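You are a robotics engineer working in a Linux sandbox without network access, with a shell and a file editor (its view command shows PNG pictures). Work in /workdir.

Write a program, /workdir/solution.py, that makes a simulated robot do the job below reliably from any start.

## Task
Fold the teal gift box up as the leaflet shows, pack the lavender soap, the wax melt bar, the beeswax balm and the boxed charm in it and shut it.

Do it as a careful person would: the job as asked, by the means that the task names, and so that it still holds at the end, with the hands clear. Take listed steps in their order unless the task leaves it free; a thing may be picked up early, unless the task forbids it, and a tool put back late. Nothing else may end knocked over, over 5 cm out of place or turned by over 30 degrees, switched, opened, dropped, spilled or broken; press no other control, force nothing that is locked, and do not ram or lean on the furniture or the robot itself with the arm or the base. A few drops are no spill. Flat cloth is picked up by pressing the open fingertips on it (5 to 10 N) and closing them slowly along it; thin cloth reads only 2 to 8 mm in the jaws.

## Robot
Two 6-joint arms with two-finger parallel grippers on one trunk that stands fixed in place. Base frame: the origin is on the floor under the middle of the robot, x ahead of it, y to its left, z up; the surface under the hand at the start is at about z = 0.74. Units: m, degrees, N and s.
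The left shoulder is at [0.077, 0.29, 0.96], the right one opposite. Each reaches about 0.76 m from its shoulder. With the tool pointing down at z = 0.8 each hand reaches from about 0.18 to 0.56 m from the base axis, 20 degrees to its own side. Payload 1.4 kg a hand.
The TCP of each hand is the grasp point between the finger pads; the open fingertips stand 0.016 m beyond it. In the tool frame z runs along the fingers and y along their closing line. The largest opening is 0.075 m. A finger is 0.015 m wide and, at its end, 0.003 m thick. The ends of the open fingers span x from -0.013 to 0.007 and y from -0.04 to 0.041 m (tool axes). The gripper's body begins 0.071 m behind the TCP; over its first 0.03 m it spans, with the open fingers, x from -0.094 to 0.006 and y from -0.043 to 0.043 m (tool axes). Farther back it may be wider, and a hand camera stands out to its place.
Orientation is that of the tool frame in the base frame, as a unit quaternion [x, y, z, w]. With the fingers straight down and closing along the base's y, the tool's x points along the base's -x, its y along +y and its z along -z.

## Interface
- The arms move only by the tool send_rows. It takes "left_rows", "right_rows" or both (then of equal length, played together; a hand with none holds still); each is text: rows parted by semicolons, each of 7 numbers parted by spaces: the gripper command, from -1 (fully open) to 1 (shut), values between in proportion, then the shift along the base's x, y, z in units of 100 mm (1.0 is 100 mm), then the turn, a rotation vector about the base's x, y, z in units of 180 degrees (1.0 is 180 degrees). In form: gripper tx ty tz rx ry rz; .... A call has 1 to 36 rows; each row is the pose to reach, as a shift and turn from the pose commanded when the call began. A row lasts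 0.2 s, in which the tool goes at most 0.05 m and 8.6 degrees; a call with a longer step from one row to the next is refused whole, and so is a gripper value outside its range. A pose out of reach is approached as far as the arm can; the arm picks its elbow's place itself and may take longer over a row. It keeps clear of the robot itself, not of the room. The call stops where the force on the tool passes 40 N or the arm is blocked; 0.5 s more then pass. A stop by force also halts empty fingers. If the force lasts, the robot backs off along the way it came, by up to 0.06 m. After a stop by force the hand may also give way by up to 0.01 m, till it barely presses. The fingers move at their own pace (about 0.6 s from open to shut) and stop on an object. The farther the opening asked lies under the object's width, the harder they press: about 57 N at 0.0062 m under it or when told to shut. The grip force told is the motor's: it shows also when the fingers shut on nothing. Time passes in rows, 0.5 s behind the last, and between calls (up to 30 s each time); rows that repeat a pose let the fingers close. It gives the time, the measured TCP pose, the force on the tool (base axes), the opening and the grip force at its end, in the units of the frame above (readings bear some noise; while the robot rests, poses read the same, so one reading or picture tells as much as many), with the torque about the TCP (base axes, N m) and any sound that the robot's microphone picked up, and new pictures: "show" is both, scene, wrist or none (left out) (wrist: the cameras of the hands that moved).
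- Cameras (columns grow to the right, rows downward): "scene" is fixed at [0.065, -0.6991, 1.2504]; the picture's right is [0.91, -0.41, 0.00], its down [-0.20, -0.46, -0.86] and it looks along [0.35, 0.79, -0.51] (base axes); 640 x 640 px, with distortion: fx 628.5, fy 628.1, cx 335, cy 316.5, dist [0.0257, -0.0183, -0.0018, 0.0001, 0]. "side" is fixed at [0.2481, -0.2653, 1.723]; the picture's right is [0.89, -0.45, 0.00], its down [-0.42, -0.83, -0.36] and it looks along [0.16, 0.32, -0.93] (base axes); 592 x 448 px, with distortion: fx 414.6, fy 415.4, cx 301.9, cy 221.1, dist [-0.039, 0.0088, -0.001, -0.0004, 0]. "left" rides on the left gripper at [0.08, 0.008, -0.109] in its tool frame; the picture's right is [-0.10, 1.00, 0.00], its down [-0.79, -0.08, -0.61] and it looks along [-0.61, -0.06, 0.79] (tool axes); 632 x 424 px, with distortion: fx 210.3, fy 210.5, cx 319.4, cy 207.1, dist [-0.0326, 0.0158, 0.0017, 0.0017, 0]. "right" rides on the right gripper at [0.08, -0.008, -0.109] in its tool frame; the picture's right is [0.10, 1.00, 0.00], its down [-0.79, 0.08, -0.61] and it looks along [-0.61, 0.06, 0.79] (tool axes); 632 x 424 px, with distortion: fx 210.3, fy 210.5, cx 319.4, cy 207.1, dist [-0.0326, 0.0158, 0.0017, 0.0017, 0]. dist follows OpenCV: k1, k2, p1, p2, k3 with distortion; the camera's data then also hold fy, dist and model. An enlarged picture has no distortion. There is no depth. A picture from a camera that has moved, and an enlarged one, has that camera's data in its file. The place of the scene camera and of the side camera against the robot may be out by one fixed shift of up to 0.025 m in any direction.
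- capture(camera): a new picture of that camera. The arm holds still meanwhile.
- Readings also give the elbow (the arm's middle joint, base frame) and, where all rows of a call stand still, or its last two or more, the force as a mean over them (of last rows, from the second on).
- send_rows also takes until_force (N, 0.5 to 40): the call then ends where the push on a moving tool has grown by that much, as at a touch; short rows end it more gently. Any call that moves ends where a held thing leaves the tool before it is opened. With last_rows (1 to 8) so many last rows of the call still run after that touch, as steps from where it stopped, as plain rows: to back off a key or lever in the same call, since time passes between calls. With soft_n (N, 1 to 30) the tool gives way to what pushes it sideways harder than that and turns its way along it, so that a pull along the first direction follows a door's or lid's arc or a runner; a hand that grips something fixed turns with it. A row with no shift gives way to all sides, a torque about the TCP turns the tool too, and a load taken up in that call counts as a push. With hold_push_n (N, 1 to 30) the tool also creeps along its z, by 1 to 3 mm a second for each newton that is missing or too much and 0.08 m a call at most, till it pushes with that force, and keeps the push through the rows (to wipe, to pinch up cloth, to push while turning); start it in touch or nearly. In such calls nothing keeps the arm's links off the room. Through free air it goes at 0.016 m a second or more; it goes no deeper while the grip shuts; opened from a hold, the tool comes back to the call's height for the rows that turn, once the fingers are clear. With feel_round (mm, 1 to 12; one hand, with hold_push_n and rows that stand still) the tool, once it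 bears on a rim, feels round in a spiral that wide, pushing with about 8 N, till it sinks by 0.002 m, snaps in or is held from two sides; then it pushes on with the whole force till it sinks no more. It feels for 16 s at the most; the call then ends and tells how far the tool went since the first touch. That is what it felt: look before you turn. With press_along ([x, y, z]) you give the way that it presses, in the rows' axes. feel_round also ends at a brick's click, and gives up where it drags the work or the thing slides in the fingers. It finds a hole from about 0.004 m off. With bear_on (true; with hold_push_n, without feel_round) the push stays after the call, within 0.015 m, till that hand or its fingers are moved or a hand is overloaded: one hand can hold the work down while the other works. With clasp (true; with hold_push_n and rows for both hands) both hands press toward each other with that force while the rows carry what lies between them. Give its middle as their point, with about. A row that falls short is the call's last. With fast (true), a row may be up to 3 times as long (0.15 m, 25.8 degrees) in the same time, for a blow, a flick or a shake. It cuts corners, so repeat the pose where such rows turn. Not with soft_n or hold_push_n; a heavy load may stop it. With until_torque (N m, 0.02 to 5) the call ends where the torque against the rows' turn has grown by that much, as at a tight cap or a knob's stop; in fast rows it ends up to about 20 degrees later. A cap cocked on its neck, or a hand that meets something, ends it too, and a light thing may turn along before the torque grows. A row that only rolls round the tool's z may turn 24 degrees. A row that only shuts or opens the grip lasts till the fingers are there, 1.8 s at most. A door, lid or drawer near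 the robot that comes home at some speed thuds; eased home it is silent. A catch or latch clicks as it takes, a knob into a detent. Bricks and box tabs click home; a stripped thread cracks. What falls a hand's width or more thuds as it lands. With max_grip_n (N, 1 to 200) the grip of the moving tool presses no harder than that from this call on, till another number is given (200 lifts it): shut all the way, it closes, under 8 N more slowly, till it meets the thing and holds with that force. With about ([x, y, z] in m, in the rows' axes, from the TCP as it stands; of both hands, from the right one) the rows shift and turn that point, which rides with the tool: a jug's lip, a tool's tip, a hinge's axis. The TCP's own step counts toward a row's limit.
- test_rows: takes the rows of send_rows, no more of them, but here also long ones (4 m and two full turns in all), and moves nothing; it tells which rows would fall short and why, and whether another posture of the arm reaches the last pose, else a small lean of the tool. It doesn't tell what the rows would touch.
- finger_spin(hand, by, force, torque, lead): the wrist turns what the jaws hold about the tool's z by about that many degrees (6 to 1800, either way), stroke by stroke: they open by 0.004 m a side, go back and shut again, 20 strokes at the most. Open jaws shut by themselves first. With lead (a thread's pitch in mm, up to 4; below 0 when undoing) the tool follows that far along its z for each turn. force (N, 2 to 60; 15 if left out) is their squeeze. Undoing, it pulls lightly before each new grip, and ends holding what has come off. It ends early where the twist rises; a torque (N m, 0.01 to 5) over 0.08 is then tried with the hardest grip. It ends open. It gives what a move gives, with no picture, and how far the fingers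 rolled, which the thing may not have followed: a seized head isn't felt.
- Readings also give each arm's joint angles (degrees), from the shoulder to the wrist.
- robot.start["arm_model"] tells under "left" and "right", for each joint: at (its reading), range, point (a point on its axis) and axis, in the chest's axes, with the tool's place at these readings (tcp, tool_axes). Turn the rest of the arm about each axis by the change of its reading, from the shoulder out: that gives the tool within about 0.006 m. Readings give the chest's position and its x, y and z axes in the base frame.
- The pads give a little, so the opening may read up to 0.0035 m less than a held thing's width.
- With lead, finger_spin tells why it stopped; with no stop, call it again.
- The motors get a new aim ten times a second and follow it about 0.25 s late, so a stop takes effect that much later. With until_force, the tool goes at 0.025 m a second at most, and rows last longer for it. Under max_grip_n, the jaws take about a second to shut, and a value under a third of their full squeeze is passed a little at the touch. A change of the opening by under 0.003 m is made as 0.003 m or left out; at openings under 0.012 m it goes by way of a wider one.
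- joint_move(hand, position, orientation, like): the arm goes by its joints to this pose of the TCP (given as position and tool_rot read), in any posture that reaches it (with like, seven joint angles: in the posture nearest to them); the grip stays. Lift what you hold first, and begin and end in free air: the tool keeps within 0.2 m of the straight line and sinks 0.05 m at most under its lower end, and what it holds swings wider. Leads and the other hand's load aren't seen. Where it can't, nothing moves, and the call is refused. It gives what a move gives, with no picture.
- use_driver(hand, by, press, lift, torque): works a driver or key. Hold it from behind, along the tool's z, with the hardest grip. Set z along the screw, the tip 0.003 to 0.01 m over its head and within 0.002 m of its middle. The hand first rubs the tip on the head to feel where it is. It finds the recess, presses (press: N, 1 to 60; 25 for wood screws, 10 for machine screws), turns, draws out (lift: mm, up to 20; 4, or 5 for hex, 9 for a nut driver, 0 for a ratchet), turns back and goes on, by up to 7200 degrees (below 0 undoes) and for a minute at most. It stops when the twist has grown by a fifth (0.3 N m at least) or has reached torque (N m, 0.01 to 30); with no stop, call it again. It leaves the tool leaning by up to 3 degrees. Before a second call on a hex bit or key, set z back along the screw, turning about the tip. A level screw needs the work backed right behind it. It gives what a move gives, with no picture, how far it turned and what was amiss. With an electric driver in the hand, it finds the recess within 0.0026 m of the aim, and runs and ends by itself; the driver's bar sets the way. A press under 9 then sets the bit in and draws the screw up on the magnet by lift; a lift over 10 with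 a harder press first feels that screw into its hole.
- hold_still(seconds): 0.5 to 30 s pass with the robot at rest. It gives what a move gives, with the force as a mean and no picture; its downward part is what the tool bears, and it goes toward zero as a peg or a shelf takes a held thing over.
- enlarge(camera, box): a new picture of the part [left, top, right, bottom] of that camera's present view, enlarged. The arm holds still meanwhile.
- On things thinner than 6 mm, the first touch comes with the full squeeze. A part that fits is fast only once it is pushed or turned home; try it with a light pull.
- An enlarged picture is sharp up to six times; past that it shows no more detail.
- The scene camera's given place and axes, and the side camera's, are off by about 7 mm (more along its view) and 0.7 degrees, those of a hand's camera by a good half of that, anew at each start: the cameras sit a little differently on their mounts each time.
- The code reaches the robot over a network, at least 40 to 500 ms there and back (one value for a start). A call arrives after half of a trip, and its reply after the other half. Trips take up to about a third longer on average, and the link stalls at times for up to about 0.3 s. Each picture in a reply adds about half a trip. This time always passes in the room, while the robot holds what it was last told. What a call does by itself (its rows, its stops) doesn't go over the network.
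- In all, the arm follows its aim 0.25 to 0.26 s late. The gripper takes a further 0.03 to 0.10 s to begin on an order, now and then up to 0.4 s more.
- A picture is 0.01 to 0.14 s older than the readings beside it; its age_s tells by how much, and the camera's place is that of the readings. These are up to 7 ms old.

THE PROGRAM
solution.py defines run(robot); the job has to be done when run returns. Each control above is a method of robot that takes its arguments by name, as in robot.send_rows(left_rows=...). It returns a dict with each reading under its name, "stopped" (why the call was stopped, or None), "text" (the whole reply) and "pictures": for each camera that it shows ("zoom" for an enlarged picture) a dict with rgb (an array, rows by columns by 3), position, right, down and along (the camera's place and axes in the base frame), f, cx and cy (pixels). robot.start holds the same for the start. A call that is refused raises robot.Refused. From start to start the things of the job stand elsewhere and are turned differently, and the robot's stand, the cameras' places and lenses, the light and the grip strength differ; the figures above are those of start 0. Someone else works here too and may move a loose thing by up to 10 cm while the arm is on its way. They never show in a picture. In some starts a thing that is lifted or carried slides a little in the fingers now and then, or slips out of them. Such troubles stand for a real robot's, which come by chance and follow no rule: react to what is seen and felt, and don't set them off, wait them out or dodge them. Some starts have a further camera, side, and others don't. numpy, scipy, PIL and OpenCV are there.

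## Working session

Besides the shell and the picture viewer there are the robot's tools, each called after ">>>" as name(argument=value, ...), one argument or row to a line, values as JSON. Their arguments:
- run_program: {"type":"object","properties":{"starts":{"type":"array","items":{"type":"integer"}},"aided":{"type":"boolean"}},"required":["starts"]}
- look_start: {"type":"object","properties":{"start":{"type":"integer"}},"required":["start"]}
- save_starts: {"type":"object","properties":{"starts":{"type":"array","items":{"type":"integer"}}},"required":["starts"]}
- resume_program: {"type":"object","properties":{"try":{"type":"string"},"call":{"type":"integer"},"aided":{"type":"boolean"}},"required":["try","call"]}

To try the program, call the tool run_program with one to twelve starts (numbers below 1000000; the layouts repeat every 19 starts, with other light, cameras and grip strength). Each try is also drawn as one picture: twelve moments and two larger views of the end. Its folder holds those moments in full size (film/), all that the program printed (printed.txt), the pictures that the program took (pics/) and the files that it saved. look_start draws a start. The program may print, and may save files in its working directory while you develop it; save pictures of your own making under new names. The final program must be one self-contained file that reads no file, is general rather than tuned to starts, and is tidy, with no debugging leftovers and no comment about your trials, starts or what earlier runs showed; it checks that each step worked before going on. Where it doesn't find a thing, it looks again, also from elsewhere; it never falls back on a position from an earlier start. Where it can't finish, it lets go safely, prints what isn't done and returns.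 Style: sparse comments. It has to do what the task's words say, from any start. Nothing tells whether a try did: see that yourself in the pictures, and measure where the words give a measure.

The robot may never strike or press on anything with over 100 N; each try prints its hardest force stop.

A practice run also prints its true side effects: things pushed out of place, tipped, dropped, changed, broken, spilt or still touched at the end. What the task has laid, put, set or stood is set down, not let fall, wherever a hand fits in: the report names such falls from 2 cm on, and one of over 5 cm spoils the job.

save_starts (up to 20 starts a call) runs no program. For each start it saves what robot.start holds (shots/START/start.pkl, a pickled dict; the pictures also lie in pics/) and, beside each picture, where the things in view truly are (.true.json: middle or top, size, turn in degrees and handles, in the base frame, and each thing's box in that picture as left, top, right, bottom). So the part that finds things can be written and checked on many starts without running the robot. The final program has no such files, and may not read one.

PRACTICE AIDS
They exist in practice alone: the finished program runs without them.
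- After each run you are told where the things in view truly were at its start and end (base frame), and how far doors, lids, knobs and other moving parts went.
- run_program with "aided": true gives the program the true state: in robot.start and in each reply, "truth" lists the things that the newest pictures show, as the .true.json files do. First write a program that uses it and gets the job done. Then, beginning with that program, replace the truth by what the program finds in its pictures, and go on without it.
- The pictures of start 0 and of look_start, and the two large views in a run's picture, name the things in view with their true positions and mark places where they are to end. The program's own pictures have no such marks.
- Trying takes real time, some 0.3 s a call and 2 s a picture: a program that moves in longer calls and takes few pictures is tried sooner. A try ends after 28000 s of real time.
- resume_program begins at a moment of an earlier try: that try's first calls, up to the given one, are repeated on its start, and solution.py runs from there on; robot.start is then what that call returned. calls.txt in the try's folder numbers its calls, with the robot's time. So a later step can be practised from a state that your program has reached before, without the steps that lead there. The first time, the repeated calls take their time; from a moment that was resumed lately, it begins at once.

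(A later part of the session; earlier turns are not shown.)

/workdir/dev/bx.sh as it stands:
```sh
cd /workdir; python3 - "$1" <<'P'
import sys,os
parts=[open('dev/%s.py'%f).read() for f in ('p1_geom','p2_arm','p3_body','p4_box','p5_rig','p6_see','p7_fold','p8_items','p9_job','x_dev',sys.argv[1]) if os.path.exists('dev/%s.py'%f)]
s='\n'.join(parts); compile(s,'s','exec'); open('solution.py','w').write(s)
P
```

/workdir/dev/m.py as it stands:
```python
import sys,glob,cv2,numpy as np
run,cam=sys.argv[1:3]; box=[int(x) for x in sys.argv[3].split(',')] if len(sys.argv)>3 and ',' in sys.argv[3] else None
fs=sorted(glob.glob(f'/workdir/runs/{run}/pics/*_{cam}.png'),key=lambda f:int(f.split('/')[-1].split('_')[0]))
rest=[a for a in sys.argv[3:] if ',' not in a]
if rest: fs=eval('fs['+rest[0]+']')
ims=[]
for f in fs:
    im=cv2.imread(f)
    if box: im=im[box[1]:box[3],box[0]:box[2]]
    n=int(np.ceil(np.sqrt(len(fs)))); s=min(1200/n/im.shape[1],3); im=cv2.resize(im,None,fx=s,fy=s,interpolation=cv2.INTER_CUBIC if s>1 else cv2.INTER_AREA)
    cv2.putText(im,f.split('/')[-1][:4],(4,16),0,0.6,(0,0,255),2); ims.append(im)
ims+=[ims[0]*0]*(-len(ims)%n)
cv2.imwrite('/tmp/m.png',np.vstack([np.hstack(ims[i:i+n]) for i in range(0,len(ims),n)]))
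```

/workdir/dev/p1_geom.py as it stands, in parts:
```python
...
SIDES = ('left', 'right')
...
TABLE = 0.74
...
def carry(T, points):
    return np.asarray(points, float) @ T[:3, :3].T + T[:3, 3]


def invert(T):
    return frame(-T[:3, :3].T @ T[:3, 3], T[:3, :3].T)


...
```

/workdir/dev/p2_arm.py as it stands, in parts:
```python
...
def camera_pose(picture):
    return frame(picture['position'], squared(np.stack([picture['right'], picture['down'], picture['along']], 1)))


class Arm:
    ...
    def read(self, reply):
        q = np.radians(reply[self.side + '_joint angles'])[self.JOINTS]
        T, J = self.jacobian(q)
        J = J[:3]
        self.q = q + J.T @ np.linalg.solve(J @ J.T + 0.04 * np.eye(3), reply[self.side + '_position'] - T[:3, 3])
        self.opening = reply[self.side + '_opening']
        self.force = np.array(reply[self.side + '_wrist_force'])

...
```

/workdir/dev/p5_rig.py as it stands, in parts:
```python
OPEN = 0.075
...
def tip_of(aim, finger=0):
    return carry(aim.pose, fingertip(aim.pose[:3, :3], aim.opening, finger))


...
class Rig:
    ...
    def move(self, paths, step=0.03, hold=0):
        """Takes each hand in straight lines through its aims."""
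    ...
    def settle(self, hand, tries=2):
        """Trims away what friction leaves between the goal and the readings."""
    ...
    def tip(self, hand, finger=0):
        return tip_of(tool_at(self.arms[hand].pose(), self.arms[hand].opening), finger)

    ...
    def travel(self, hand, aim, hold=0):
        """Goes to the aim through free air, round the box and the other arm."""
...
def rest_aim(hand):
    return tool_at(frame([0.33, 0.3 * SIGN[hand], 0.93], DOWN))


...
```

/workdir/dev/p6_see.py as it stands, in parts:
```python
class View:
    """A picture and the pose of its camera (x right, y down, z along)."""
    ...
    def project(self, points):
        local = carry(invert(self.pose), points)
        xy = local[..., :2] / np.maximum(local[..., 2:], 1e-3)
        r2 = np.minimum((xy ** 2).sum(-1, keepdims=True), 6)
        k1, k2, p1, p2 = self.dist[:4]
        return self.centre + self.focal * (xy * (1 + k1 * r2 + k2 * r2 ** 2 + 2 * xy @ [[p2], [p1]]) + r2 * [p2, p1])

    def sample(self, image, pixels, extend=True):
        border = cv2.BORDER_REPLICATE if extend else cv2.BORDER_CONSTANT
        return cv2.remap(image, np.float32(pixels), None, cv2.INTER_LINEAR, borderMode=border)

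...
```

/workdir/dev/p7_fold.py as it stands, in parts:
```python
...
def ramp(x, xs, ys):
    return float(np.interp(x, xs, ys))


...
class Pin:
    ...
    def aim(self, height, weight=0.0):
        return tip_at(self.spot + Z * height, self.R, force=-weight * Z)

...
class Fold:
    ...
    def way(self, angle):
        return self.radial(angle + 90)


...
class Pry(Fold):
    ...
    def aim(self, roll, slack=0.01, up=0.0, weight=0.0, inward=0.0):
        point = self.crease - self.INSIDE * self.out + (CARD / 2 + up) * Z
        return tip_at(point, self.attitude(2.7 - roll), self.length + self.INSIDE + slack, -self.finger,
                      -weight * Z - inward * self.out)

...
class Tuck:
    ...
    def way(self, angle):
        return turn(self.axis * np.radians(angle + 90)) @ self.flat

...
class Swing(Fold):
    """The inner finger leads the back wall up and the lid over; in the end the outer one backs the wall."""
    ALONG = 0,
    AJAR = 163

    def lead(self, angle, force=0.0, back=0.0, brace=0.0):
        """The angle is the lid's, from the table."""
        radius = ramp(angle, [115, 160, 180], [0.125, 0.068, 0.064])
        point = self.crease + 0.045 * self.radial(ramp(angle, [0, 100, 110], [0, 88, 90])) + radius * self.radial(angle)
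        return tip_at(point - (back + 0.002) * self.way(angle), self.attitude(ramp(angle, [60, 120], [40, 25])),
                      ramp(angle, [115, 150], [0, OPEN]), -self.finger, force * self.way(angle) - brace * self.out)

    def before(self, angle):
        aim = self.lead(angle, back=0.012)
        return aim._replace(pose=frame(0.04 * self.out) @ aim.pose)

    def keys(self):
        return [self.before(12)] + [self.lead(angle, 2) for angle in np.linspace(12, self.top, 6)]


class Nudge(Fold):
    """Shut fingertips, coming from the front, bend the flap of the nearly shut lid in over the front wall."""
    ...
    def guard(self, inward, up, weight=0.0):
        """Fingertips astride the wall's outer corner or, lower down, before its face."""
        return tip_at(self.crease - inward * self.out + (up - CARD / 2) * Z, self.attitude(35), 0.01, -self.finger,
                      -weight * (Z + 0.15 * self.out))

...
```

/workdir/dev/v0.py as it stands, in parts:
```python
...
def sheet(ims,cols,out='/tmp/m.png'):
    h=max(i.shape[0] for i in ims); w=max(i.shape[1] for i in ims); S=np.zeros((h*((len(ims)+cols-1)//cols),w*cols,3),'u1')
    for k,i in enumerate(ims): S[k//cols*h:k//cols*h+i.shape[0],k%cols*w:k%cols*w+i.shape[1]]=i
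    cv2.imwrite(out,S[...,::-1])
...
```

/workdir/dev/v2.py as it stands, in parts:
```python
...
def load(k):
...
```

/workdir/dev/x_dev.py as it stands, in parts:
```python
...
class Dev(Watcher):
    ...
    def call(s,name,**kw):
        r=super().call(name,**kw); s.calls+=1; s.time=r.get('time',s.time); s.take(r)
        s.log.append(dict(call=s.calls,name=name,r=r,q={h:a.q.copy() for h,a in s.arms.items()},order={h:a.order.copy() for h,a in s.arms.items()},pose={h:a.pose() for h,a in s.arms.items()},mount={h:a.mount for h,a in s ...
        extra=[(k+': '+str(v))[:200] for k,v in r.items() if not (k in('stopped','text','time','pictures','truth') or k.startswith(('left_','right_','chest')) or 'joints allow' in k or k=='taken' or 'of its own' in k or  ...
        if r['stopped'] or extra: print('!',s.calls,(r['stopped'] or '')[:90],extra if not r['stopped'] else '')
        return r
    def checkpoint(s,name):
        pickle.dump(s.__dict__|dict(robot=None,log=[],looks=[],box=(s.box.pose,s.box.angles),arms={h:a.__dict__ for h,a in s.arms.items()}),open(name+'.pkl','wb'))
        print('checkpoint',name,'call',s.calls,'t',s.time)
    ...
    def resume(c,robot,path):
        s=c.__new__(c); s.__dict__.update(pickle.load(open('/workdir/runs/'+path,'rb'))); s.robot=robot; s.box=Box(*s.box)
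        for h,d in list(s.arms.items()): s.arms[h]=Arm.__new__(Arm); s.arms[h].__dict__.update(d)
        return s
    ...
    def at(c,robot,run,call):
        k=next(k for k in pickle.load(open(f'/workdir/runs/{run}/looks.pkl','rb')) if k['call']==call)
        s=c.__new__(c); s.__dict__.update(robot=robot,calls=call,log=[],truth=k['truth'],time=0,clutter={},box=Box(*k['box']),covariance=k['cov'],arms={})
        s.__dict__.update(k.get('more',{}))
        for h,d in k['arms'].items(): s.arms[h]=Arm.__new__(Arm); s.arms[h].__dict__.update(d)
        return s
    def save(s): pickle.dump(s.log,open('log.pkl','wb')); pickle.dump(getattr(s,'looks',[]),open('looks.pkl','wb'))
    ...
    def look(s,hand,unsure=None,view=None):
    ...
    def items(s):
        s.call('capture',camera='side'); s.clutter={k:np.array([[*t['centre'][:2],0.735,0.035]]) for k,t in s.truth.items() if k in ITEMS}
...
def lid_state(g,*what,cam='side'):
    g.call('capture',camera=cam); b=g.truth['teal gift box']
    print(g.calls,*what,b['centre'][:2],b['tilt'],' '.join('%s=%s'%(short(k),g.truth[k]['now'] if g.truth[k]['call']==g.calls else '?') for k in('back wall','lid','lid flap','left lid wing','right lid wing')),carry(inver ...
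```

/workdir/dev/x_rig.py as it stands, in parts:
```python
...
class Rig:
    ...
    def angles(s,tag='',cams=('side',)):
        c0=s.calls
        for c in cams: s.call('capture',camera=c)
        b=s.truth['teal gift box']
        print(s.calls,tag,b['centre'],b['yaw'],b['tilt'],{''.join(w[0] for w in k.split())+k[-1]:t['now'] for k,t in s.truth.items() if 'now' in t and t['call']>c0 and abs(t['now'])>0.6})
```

View /tmp/m.png

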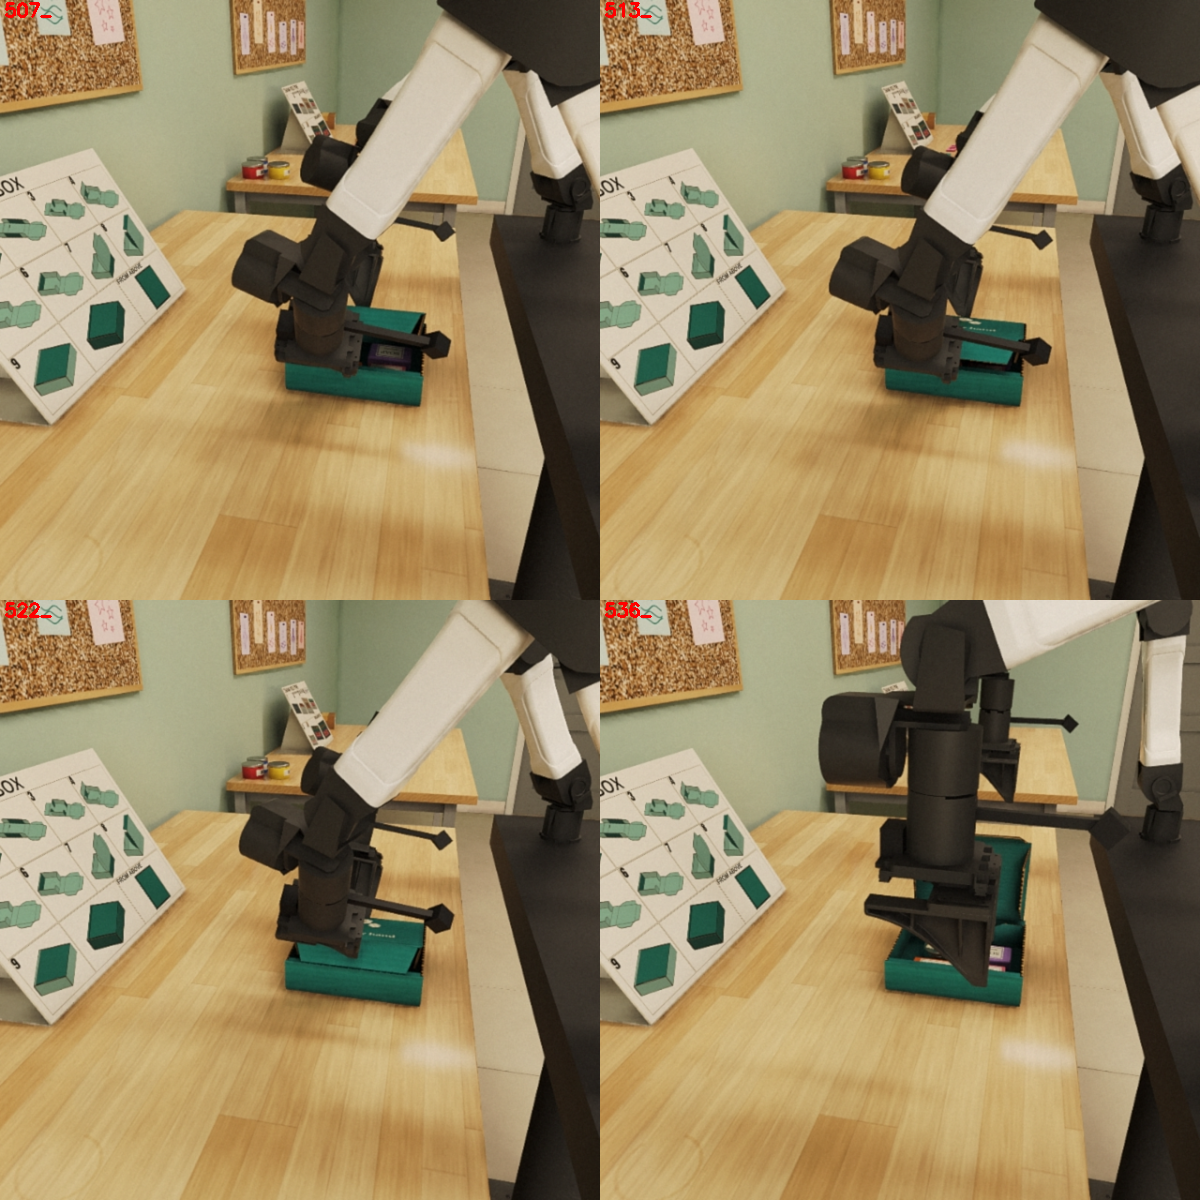

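```bash
cd /workdir/dev; python3 - <<'P'
s=open('p7_fold.py').read()
s=s.replace("""    AJAR = 163

    def lead(self, angle, force=0.0, back=0.0, brace=0.0):
        \"\"\"The angle is the lid's, from the table.\"\"\"
        radius = ramp(angle, [115, 160, 180], [0.125, 0.068, 0.064])
""","""    AJAR = 160

    def lead(self, angle, force=0.0, back=0.0, brace=0.0):
        \"\"\"The angle is the lid's, from the table.\"\"\"
        radius = ramp(angle, [115, 142, 156, self.AJAR, 180], [0.125, 0.06, 0.06, 0.069, 0.066])
""").replace("ramp(angle, [115, 150], [0, OPEN]), -self.finger, force * self.way(angle) - brace","ramp(angle, [115, 140], [0, OPEN]), -self.finger, force * self.way(angle) - brace")
open('p7_fold.py','w').write(s)
s=open('x_dev.py').read()
s=s.replace("carry(invert(g.box.pose),g.tip('right'))*1000,g.arms['right'].force)","(carry(invert(g.box.pose),g.tip('right',1))*1000).round()[::2],(carry(invert(g.box.pose),g.tip('right',-1))*1000).round()[::2],g.arms['right'].force[2])")
open('x_dev.py','w').write(s)
P
cat > e14.py <<'P'
def shut1(g):
    W=lambda f=0:(carry(invert(g.box.pose),g.tip('left',f))*1000).round(1)[::2]
    nu=Nudge(g.box,'front wall',108,0,1,8)
    g.travel('left',nu.guard(0,0.08),hold=2); g.look('left'); nu=Nudge(g.box,'front wall',108,0,1,8)
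    g.move({'left':[nu.guard(0.003,0.056)]},step=0.015); g.settle('left'); g.move({'left':[nu.guard(0.004,0.048),nu.guard(0.005,0.048,9)]},step=0.005,hold=2); print(W(-1))
    sw=Swing(g.box,'back wall',180,0,-1,8); a0=g.box.angles['back wall']
    g.travel('right',sw.before(a0)); g.move({'right':[sw.lead(a0,back=0.01)]+[sw.lead(a,1) for a in np.linspace(a0,115,8)]},step=0.02,hold=3)
    g.move({'right':[sw.lead(a,1.5) for a in (125,135,142,146)]},step=0.012,hold=2); lid_state(g,146,W(-1))
    g.move({'left':[nu.guard(0.005,0.05),nu.guard(0,0.058),nu.guard(-0.035,0.06),nu.aim(55,back=0.025)]},step=0.015,hold=2); lid_state(g,'clear',W(-1))
    g.move({'right':[sw.lead(a,2) for a in (151,156,160)]},step=0.008,hold=2); lid_state(g,160)
    g.checkpoint('ajar')
    g.move({'left':[nu.aim(55)]},step=0.012,hold=2); lid_state(g,'near',W())
    f=0
    for b,f in ((70,1.5),(85,3),(100,4.5)):
        g.move({'left':[nu.aim(b,force=f)],'right':[sw.lead(160,2,brace=f)]},step=0.005)
    for k in range(6):
        g.move({'left':[nu.aim(108,force=f)],'right':[sw.lead(160,2,brace=f)]},step=0.005,hold=2)
        want=(tip_of(nu.aim(108))-g.box.at(78.5,0))@nu.out; have=(g.tip('left')-g.tip('right',-1))@nu.out
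        lid_state(g,'f%.1f'%f,W(),'err %.1f'%((have-want)*1000))
        if have-want<0.001: break
        f+=min(2,250*(have-want)+0.3)
    g.checkpoint('bent')
    g.move({'left':[nu.aim(108,167,force=f)],'right':[sw.lead(167,4,brace=f)]},step=0.005,hold=2); lid_state(g,167,W(),cam='scene')
    g.move({'left':[nu.aim(100,167),nu.aim(90,165,back=0.02)],'right':[sw.lead(168,5,brace=1),sw.lead(169,5,brace=1)]},step=0.005,hold=2); lid_state(g,'off',W())
    g.move({'right':[sw.lead(180,12)]},step=0.005,hold=15); lid_state(g,'pressed')
    g.move({'right':[sw.lead(180),sw.lead(180,back=0.06)]},step=0.015,hold=2); lid_state(g,'released')
    g.move({h:[rest_aim(h)] for h in SIDES})
    for k in range(2): g.call('hold_still',seconds=30); lid_state(g,'later',cam='scene' if k else 'side')
def run(robot):
    g=Dev.resume(robot,'062_start6/packed.pkl')
    try:
        shut1(g)
    finally: g.save()
P
sh bx.sh e14
```

```text
(no output)
```

>>> resume_program(
  try="062_start6",
  call=438,
  aided=true,
)

```text
start 6: the program ran to its end; ended at 976 s after 34 calls; force stops 0; side effects: none; picture: runs/064_start6/film.png
truly, at the start (base frame, m): teal gift box middle [0.386, -0.015, 0.741], turned -100.0 degrees; lavender soap middle [0.34, 0.211, 0.749], turned -44.0 degrees; teal gift box inside top [0.388, -0.015, 0.743], turned -100.0 degrees; wax melt bar middle [0.445, 0.23, 0.748], turned -3.0 degrees; beeswax balm middle [0.358, -0.214, 0.749], turned -13.0 degrees; boxed charm middle [0.567, -0.224, 0.748], turned -34.0 degrees; teal gift box right front ear middle [0.267, -0.11, 0.741], turned to -0.0 degrees (shut 90.0, open 0.0); teal gift box left front ear middle [0.305, 0.115, 0.741], turned to -0.0 degrees (shut 90.0, open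 0.0); teal gift box right side middle [0.367, -0.127, 0.741], turned to 0.0 degrees (shut 90.0, open 0.0); teal gift box left side middle [0.406, 0.098, 0.741], turned to 0.0 degrees (shut 90.0, open 0.0); teal gift box front wall middle [0.288, 0.002, 0.741], turned to -0.0 degrees (shut 90.0, open 0.0); teal gift box wall top middle [0.263, 0.006, 0.741], turned to -0.0 degrees (shut 90.0, open 0.0); teal gift box inner wall middle [0.238, 0.011, 0.741], turned to -0.0 degrees (shut 90.0, open 0.0); teal gift box right back ear middle [0.464, -0.144, 0.741], turned to 0.0 degrees (shut 90.0, open 0.0); teal gift box left back ear middle [0.503, 0.081, 0.741], turned to 0.0 degrees (shut 90.0, open 0.0); teal gift box back wall middle [0.484, -0.032, 0.741], turned to -0.0 degrees (shut 90.0, open 0.0)
truly, at the end (base frame, m): teal gift box middle [0.381, 0.034, 0.741], turned 180.0 degrees; lavender soap middle [0.338, 0.011, 0.752], turned -1.0 degrees; teal gift box inside top [0.381, 0.033, 0.743], turned 180.0 degrees; wax melt bar middle [0.41, 0.066, 0.751], turned 0.0 degrees; beeswax balm middle [0.416, 0.009, 0.752], turned -13.0 degrees; boxed charm middle [0.34, 0.062, 0.751], turned 0.0 degrees; teal gift box wall top middle [0.381, 0.108, 0.787], turned to 82.1 degrees (shut 90.0, open 0.0); teal gift box front wall middle [0.381, 0.111, 0.764], turned to 89.4 degrees (shut 90.0, open 0.0); teal gift box inner wall middle [0.381, 0.104, 0.765], turned to 96.9 degrees (shut 90.0, open 0.0); teal gift box lid flap middle [0.381, 0.1, 0.762], turned to 84.4 degrees (shut 90.0, open 0.0); teal gift box lid middle [0.381, 0.027, 0.783], turned to 95.2 degrees (shut 90.0, open 0.0); teal gift box back wall middle [0.381, -0.043, 0.764], turned to 87.4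 degrees (shut 90.0, open 0.0); teal gift box right back ear middle [0.315, -0.039, 0.764], turned to 89.4 degrees (shut 90.0, open 0.0); teal gift box right side middle [0.289, 0.034, 0.764], turned to 90.1 degrees (shut 90.0, open 0.0); teal gift box right lid wing middle [0.297, 0.03, 0.766], turned to 100.1 degrees (shut 90.0, open 0.0); teal gift box left back ear middle [0.447, -0.039, 0.764], turned to 89.4 degrees (shut 90.0, open 0.0)
truly, parts that move: teal gift box right front ear turns from 90 (shut) to 0 (open) degrees: -0 at the start, -0 to -0 on the way, -0 at the end; teal gift box left front ear turns from 90 (shut) to 0 (open) degrees: -0 at the start, -0 to -0 on the way, -0 at the end; teal gift box right side turns from 90 (shut) to 0 (open) degrees: 0 at the start, 0 to 90.1 on the way, 90.1 at the end; teal gift box left side turns from 90 (shut) to 0 (open) degrees: 0 at the start, 0 to 90 on the way, 90 at the end; teal gift box front wall turns from 90 (shut) to 0 (open) degrees: -0 at the start, -0 to 90.6 on the way, 89.4 at the end; teal gift box wall top turns from 90 (shut) to 0 (open) degrees: -0 at the start, -0 to 82.1 on the way, 82.1 at the end; teal gift box inner wall turns from 90 (shut) to 0 (open) degrees: -0 at the start, -0 to 97.8 on the way, 96.9 at the end; teal gift box right back ear turns from 90 (shut) to 0 (open) degrees: 0 at the start, 0 to 90 on the way, 89.4 at the end
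440  look l 230/266 [2 3 0] lfp=53/58~3
[-70.5  47.2]
448 146 [-68.2  47.2] [0.38, 0.031] 0 bwl=90.5 ld=57.6 lfp=58.4 llwg=100.6 rlwg=100.2 [20. 86.] [88. 52.] 2.6
450 clear [-107.4   83. ] [0.38, 0.031] 0 bwl=90.5 ld=57.8 lfp=58.4 llwg=100.6 rlwg=100.2 [21. 86.] [88. 52.] 2.3
452 160 [0.38, 0.031] 0 bwl=90.6 ld=73.7 lfp=58.4 llwg=100.6 rlwg=100.2 [14. 68.] [83. 36.] 3.1
checkpoint ajar call 452 t 892.5
454 near [-83.9  82.4] [0.38, 0.031] 0 bwl=90.6 ld=74.0 lfp=58.4 llwg=100.6 rlwg=100.2 [14. 68.] [83. 36.] 2.1
459 f4.5 [-63.5  68.7] err -1.2 [0.38, 0.033] 0 bwl=90.0 ld=74.3 lfp=98.7 llwg=100.6 rlwg=100.2 [ 8. 70.] [77. 37.] 1.7
checkpoint bent call 459 t 899.0
461 167 [-63.5  53.1] [0.38, 0.033] 0 bwl=88.4 ld=81.7 lfp=100.1 llwg=100.6 rlwg=100.2 [ 9. 62.] [78. 30.] 4.8
463 off [-93.9  56.3] [0.38, 0.033] 0 bwl=87.1 ld=90.6 lfp=88.5 llwg=100.6 rlwg=100.2 [10. 53.] [79. 21.] 3.4
465 pressed [0.38, 0.033] 0 bwl=88.1 ld=94.6 lfp=85.1 llwg=100.3 rlwg=100.1 [11. 45.] [80. 13.] 14.2
467 released [0.381, 0.034] 0 bwl=87.4 ld=95.2 lfp=84.4 llwg=100.3 rlwg=100.1 [ 11. 106.] [79. 74.] -2.1
470 later [0.381, 0.034] 0 bwl=87.4 ld=95.2 lfp=84.4 llwg=? rlwg=100.1 [301. 176.] [377. 176.] -1.3
472 later [0.381, 0.034] 0 bwl=87.4 ld=95.2 lfp=84.4 llwg=? rlwg=100.1 [302. 178.] [378. 178.] -0.1
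```

```bash
cd /workdir/dev; python3 m.py 064_start6 scene 200,250,560,520; ls ../runs/064_start6/film
```

```text
00_862s.png
01_862s.png
02_901s.png
03_901s.png
04_901s.png
05_976s.png
06_976s.png
07_976s.png
08_976s.png
09_976s.png
10_976s.png
11_976s.png
```

View /workdir/runs/064_start6/film.png

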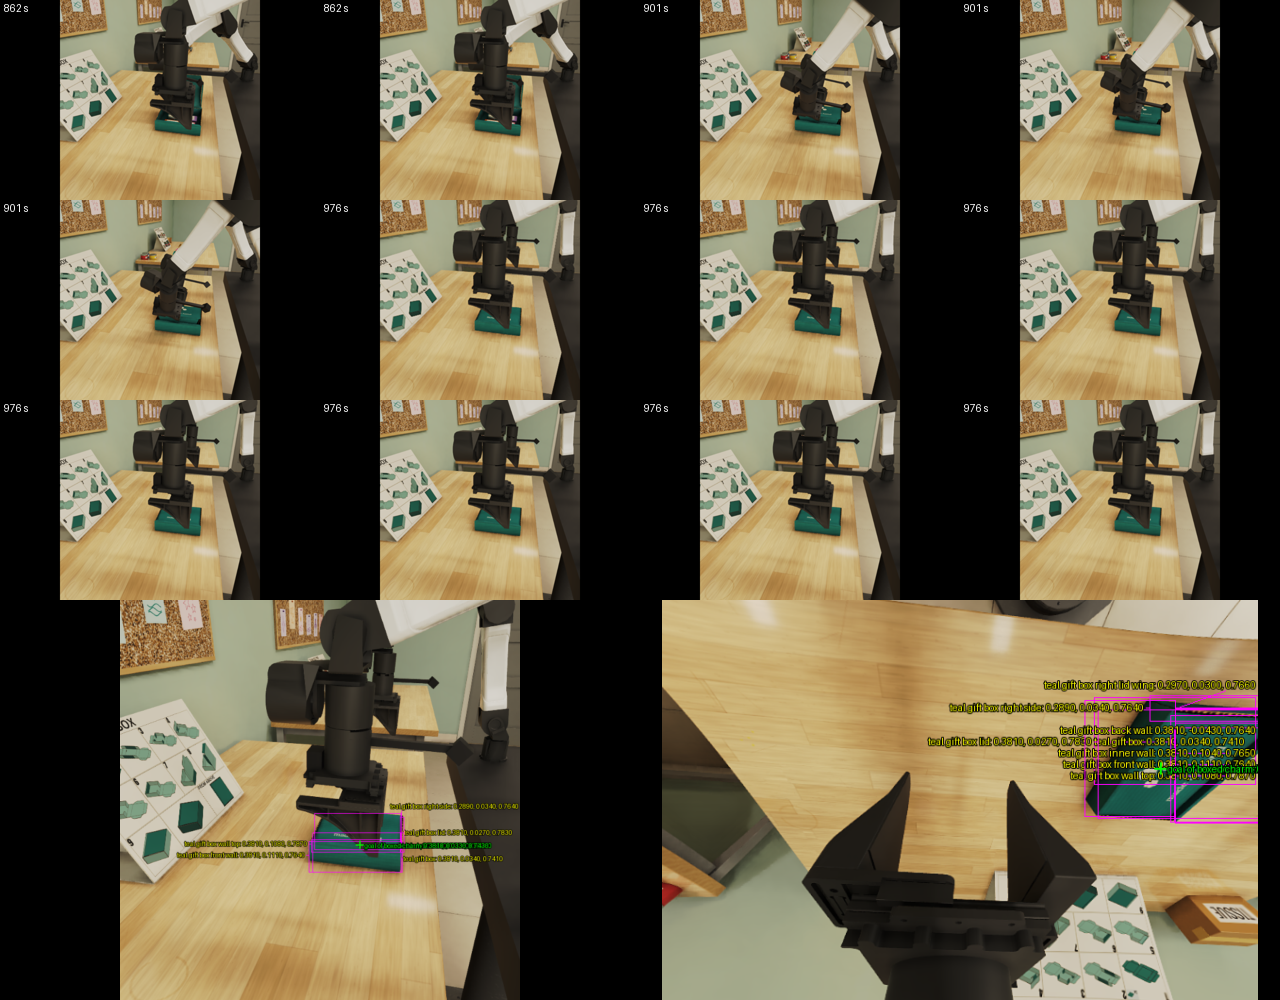

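```bash
cd /workdir; ls shots/0 shots/0/pics; python3 -c "
import json
d=json.load(open('shots/0/pics/000_left.true.json'))
for t in d: 
    if 'teal' not in t['name']: print(t)
"; cat dev/v2.py
cat > dev/i1.py <<'P'
import json,cv2,numpy as np,glob,os
rows=[]
for nm in ('lavender soap','wax melt bar','beeswax balm','boxed charm'):
    ims=[]
    for s in range(19):
        best=None
        for cam in ('left','right'):
            d=json.load(open(f'/workdir/shots/{s}/pics/000_{cam}.true.json'))
            for t in d:
                if t['name']==nm:
                    b=t['box'] if 'box' in t else None
                    b=b[cam] if isinstance(b,dict) else b
                    a=(b[2]-b[0])*(b[3]-b[1])
                    if best is None or a>best[0]: best=(a,cam,b)
        if best is None: ims.append(np.zeros((128,128,3),np.uint8)); continue
        im=cv2.imread(f'/workdir/shots/{s}/pics/000_{best[1]}.png'); b=best[2]; c=((b[0]+b[2])/2,(b[1]+b[3])/2)
        p=cv2.resize(cv2.getRectSubPix(im,(80,80),c),(128,128),interpolation=cv2.INTER_CUBIC); cv2.putText(p,f'{s}{best[1][0]}',(2,12),0,0.45,(0,0,255),1); ims.append(p)
    ims.append(ims[0]*0); rows+= [np.hstack(ims[:10]),np.hstack(ims[10:])]
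cv2.imwrite('/tmp/m.png',np.vstack(rows))
P
python3 dev/i1.py
```

```text
shots/0:
pics
start.pkl

shots/0/pics:
000_left.json
000_left.png
000_left.true.json
000_right.json
000_right.png
000_right.true.json
000_scene.json
000_scene.png
000_scene.true.json
000_side.json
000_side.png
000_side.true.json
exec(open('/workdir/dev/v0.py').read())
import json
def load(k):
    st=pickle.load(open(f'/workdir/shots/{k}/start.pkl','rb')); T={}
    for f in glob.glob(f'/workdir/shots/{k}/pics/*.true.json'):
        d=json.load(open(f)); d=d if isinstance(d,list) else d['things']
        for t in d: T[t['name']]=t
    class R:
        start=st
        def capture(s,camera): return dict(stopped=None,pictures={camera:st['pictures'][camera]})
    return Dev(R()),T
if __name__=='__main__':
  ims=[]
  for k in range(19):
    g,T=load(k); t=time.time(); vs=[g.view(h) for h in SIDES]; g.box=locate(vs,Box(frame([0.42,0.03,TABLE])),0.18,180); dt=time.time()-t
    b=T['teal gift box']; err=lambda:np.r_[(g.box.pose[:2,3]-b['centre'][:2])*1000,wrap(heading(g.box.pose[:3,0])-90-b['yaw'])].round(0)
    e0=err(); out=[]
    for h,v in zip(SIDES,vs):
        try: g.look(h,view=v); out.append(np.round(support(v,g.box)))
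        except Trouble: out.append(('lost',np.round(support(v,g.box))))
    tl=[np.percentile(v.teal[v.teal>0.16],[20,80]).round(2) for v in vs]
    print(k,'%.1f'%dt,e0,err(),*out,*tl); ims.append(cv2.resize(draw(vs[0],g.box,1),None,fx=.5,fy=.5,interpolation=cv2.INTER_AREA))
  sheet(ims,4)Traceback (most recent call last):
  File "<string>", line 5, in <module>
    if 'teal' not in t['name']: print(t)
                     ~^^^^^^^^
TypeError: string indices must be integers, not 'str'
Traceback (most recent call last):
  File "/workdir/dev/i1.py", line 10, in <module>
    if t['name']==nm:
       ~^^^^^^^^
TypeError: string indices must be integers, not 'str'
```

```bash
cd /workdir; python3 -c "
import json
d=json.load(open('shots/0/pics/000_side.true.json')); print({k:v for k,v in d.items() if k!='things'})
for t in d['things']: 
    if 'teal' not in t['name']: print(t)
"; sed -i "s/\.true\.json'))$/.true.json'))['things']/" dev/i1.py; python3 dev/i1.py; cat dev/v0.py
```

```text
{'time_s': 0.0}
{'name': 'lavender soap', 'centre': [0.261, 0.251, 0.749], 'size': [0.064, 0.044, 0.018], 'yaw': -127.0, 'tilt': 0, 'foot_top_z': [0.74, 0.758], 'box': [206, 174, 228, 200]}
{'name': 'wax melt bar', 'centre': [0.441, 0.378, 0.748], 'size': [0.07, 0.036, 0.017], 'yaw': -127.0, 'tilt': 0, 'foot_top_z': [0.74, 0.757]}
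{'name': 'beeswax balm', 'centre': [0.372, -0.203, 0.749], 'size': [0.047, 0.047, 0.018], 'yaw': 160.0, 'tilt': 0, 'foot_top_z': [0.74, 0.758], 'box': [326, 320, 347, 342]}
{'name': 'boxed charm', 'centre': [0.341, -0.312, 0.748], 'size': [0.054, 0.036, 0.016], 'yaw': 166.0, 'tilt': 0, 'foot_top_z': [0.74, 0.756], 'box': [334, 372, 362, 394]}
exec(open('/workdir/solution.py').read())
import glob
def draw(view,box,z=1.5):
    im=cv2.resize(view.rgb.astype('u1'),None,fx=z,fy=z); m=expected_marks(view,box)
    if len(m.owner):
        o,f=responses(view,m,2)
        for p,s,r in zip(m.pixel,m.stripe,f.max(1)): cv2.circle(im,tuple(int(v) for v in (p+.5)*z),1,((255,255,0) if s else (255,255,255)) if r>0.3 else (255,0,0),-1)
    return im
def sheet(ims,cols,out='/tmp/m.png'):
    h=max(i.shape[0] for i in ims); w=max(i.shape[1] for i in ims); S=np.zeros((h*((len(ims)+cols-1)//cols),w*cols,3),'u1')
    for k,i in enumerate(ims): S[k//cols*h:k//cols*h+i.shape[0],k%cols*w:k%cols*w+i.shape[1]]=i
    cv2.imwrite(out,S[...,::-1])
def wrist_views(run,ck):
    g=Dev.resume(None,ck); L=pickle.load(open(f'/workdir/runs/{run}/log.pkl','rb')); op={h:0 for h in SIDES}
    for k,l in enumerate(L):
        for h in SIDES: op[h]=l['r'].get(h+'_opening',op[h])
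        for h,pic in l['r'].get('pictures',{}).items():
            if h in SIDES and l['name']=='capture':
                for m in L[k:k+2]: g.take(m['r'])
                bl=np.vstack([body(g.arms[s],l['q'][s],op[s]) for s in SIDES]); pose=l['pose'][h]@l['mount'][h]
                bl=bl[np.linalg.norm(bl[:,:3]-pose[:3,3],axis=1)>bl[:,3]+0.03]
                yield l['call'],h,View(pic,pose,bl),g.true_box(),l
            else: g.take(l['r'])
def replay(run):
    L={l['call']:l for l in pickle.load(open(f'/workdir/runs/{run}/log.pkl','rb'))}
    for k in pickle.load(open(f'/workdir/runs/{run}/looks.pkl','rb')):
        g=Watcher.__new__(Watcher); g.arms={}; g.clutter={}
        for h,d in k['arms'].items(): g.arms[h]=Arm.__new__(Arm); g.arms[h].__dict__.update(d)
        g.box=Box(*k['box']); g.covariance=k['cov']; r=L[k['call']]['r']; g.call=lambda *a,r=r,**kw:r
        yield k,g,r
def exact_box(T,call):
    P=[];Q=[]; b=T['teal gift box']; ang={n:t['now'] for n,t in T.items() if 'now' in t}
    return Box(frame([*b['centre'][:2],TABLE],rz(b['yaw']+90)),ang)Traceback (most recent call last):
  File "/workdir/dev/i1.py", line 13, in <module>
    a=(b[2]-b[0])*(b[3]-b[1])
       ~^^^
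TypeError: 'NoneType' object is not subscriptable
```

```bash
cd /workdir; sed -i "s/if t\['name'\]==nm:/if t['name']==nm and 'box' in t:/" dev/i1.py; python3 dev/i1.py; python3 - <<'P'
import json,glob
for s in range(19):
    T={}
    for f in glob.glob(f'/workdir/shots/{s}/pics/*.true.json'):
        for t in json.load(open(f))['things']: T[t['name']]=t
    b=T['teal gift box']
    print(s,b['centre'][:2],b['yaw'],*[(k.split()[-1],*t['centre'][:2],int(t['yaw'])) for k,t in sorted(T.items()) if 'teal' not in k])
    if s==0: S={}
    for k,t in T.items():
        if 'teal' not in k: S.setdefault(k,set()).add(tuple(t['size']))
print(S)
P
```

```text
0 [0.317, 0.004] -65.0 ('balm', 0.372, -0.203, 160) ('charm', 0.341, -0.312, 166) ('soap', 0.261, 0.251, -127) ('bar', 0.441, 0.378, -127)
1 [0.321, 0.095] -108.0 ('balm', 0.261, -0.265, -57) ('charm', 0.303, -0.178, -28) ('soap', 0.514, 0.29, 64) ('bar', 0.379, 0.326, -154)
2 [0.392, -0.037] 110.0 ('balm', 0.43, -0.444, -173) ('charm', 0.622, -0.157, 121) ('soap', 0.286, 0.209, 164) ('bar', 0.603, 0.116, -96)
3 [0.512, 0.178] 81.0 ('balm', 0.708, 0.029, 81) ('charm', 0.396, -0.087, -54) ('soap', 0.413, 0.386, 7) ('bar', 0.531, 0.382, -126)
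4 [0.482, 0.142] -80.0 ('balm', 0.573, -0.12, -119) ('charm', 0.439, -0.072, 48) ('soap', 0.374, 0.319, -54) ('bar', 0.449, 0.444, 8)
5 [0.455, 0.135] 160.0 ('balm', 0.262, -0.348, -55) ('charm', 0.308, -0.193, 180) ('soap', 0.278, 0.155, 156) ('bar', 0.326, 0.434, -28)
6 [0.386, -0.015] -100.0 ('balm', 0.358, -0.214, -13) ('charm', 0.567, -0.224, -34) ('soap', 0.34, 0.211, -44) ('bar', 0.445, 0.23, -3)
7 [0.457, 0.132] -113.0 ('balm', 0.419, -0.232, 100) ('charm', 0.402, -0.069, -81) ('soap', 0.707, 0.303, 79) ('bar', 0.43, 0.363, 57)
8 [0.431, 0.062] -120.0 ('balm', 0.339, -0.151, -134) ('charm', 0.564, -0.248, -47) ('soap', 0.514, 0.23, 2) ('bar', 0.505, 0.354, 85)
9 [0.475, 0.052] 114.0 ('balm', 0.566, -0.187, -43) ('charm', 0.474, -0.262, 74) ('soap', 0.36, 0.277, -22) ('bar', 0.355, 0.432, -111)
10 [0.395, -0.013] -127.0 ('balm', 0.548, -0.384, 138) ('charm', 0.321, -0.274, -143) ('soap', 0.383, 0.273, -148) ('bar', 0.566, 0.121, 25)
11 [0.321, -0.014] -98.0 ('balm', 0.235, -0.243, 24) ('charm', 0.4, -0.397, -47) ('soap', 0.537, 0.291, 97) ('bar', 0.45, 0.259, 10)
12 [0.451, 0.06] 68.0 ('balm', 0.53, -0.179, 113) ('charm', 0.385, -0.249, -9) ('soap', 0.318, 0.307, 5) ('bar', 0.65, 0.221, 50)
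13 [0.313, -0.028] -66.0 ('balm', 0.231, -0.285, 94) ('charm', 0.389, -0.203, 86) ('soap', 0.403, 0.256, -150) ('bar', 0.209, 0.185, -75)
14 [0.39, -0.075] 121.0 ('balm', 0.405, -0.414, 173) ('charm', 0.376, -0.304, -64) ('soap', 0.35, 0.122, 35) ('bar', 0.276, 0.219, 133)
15 [0.397, 0.058] -101.0 ('balm', 0.302, -0.153, -6) ('charm', 0.344, -0.28, -56) ('soap', 0.335, 0.296, 76) ('bar', 0.584, 0.235, -92)
16 [0.451, 0.058] -82.0 ('balm', 0.467, -0.134, 49) ('charm', 0.282, -0.126, -81) ('soap', 0.328, 0.288, -68) ('bar', 0.422, 0.271, 2)
17 [0.385, -0.099] -98.0 ('balm', 0.377, -0.405, 98) ('charm', 0.496, -0.374, 131) ('soap', 0.408, 0.215, 133) ('bar', 0.526, 0.164, -101)
18 [0.355, -0.111] -101.0 ('balm', 0.238, -0.351, -151) ('charm', 0.493, -0.354, 60) ('soap', 0.336, 0.12, 60) ('bar', 0.526, 0.078, -99)
{'lavender soap': {(0.064, 0.044, 0.018)}, 'wax melt bar': {(0.07, 0.036, 0.017)}, 'beeswax balm': {(0.047, 0.047, 0.018)}, 'boxed charm': {(0.054, 0.036, 0.016)}}
```

View /tmp/m.png

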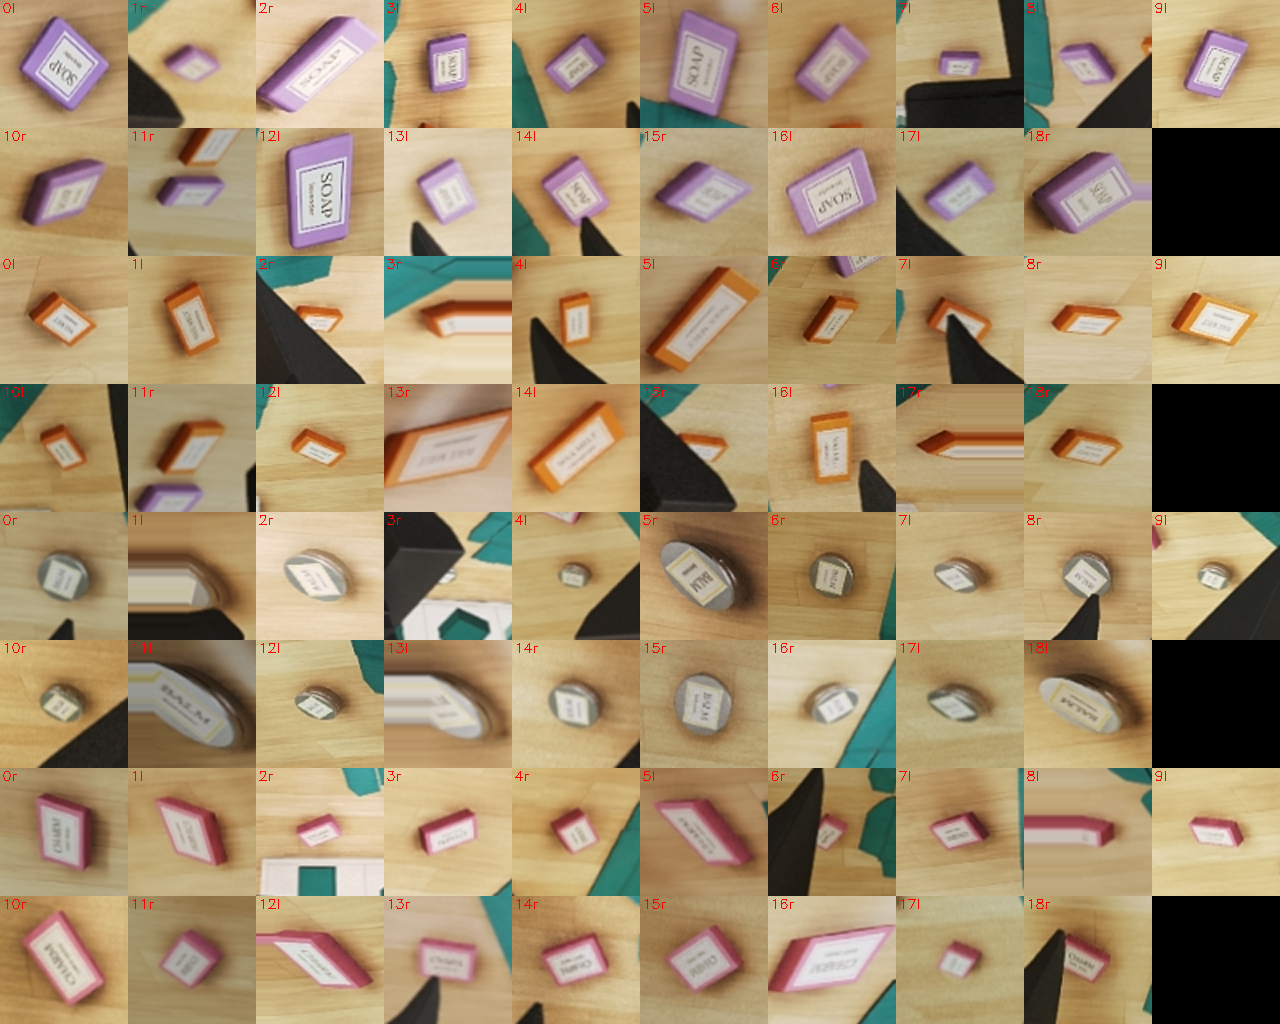

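```bash
cd /workdir; cat > dev/i2.py <<'P'
exec(open('/workdir/dev/v0.py').read())
import json,os
ims=[]
xs=np.arange(0.95,0.05,-0.003); ys=np.arange(0.7,-0.7,-0.003); G=np.stack([*np.meshgrid(xs,ys,indexing='ij'),np.full((len(xs),len(ys)),TABLE)],-1)
for k in range(19):
    st=pickle.load(open(f'/workdir/shots/{k}/start.pkl','rb')); cam='side' if 'side' in st['pictures'] else 'scene'
    p=st['pictures'][cam]; v=View(p,camera_pose(p)); im=v.sample(v.rgb,v.project(G),False).astype('u1')
    for x in (0.2,0.4,0.6,0.8): cv2.line(im,(0,int((0.95-x)/0.003)),(8,int((0.95-x)/0.003)),(255,0,0),2)
    for y in (-.6,-.4,-.2,0,0.2,0.4,.6): cv2.line(im,(int((0.7-y)/0.003),292),(int((0.7-y)/0.003),300),(255,0,0),2)
    cv2.putText(im,f'{k}{cam}',(4,16),0,0.6,(255,0,0),2); ims.append(im)
sheet(ims[:12],3); sheet(ims[12:],3,'/tmp/m2.png')
P
python3 dev/i2.py
```

```text
(no output)
```

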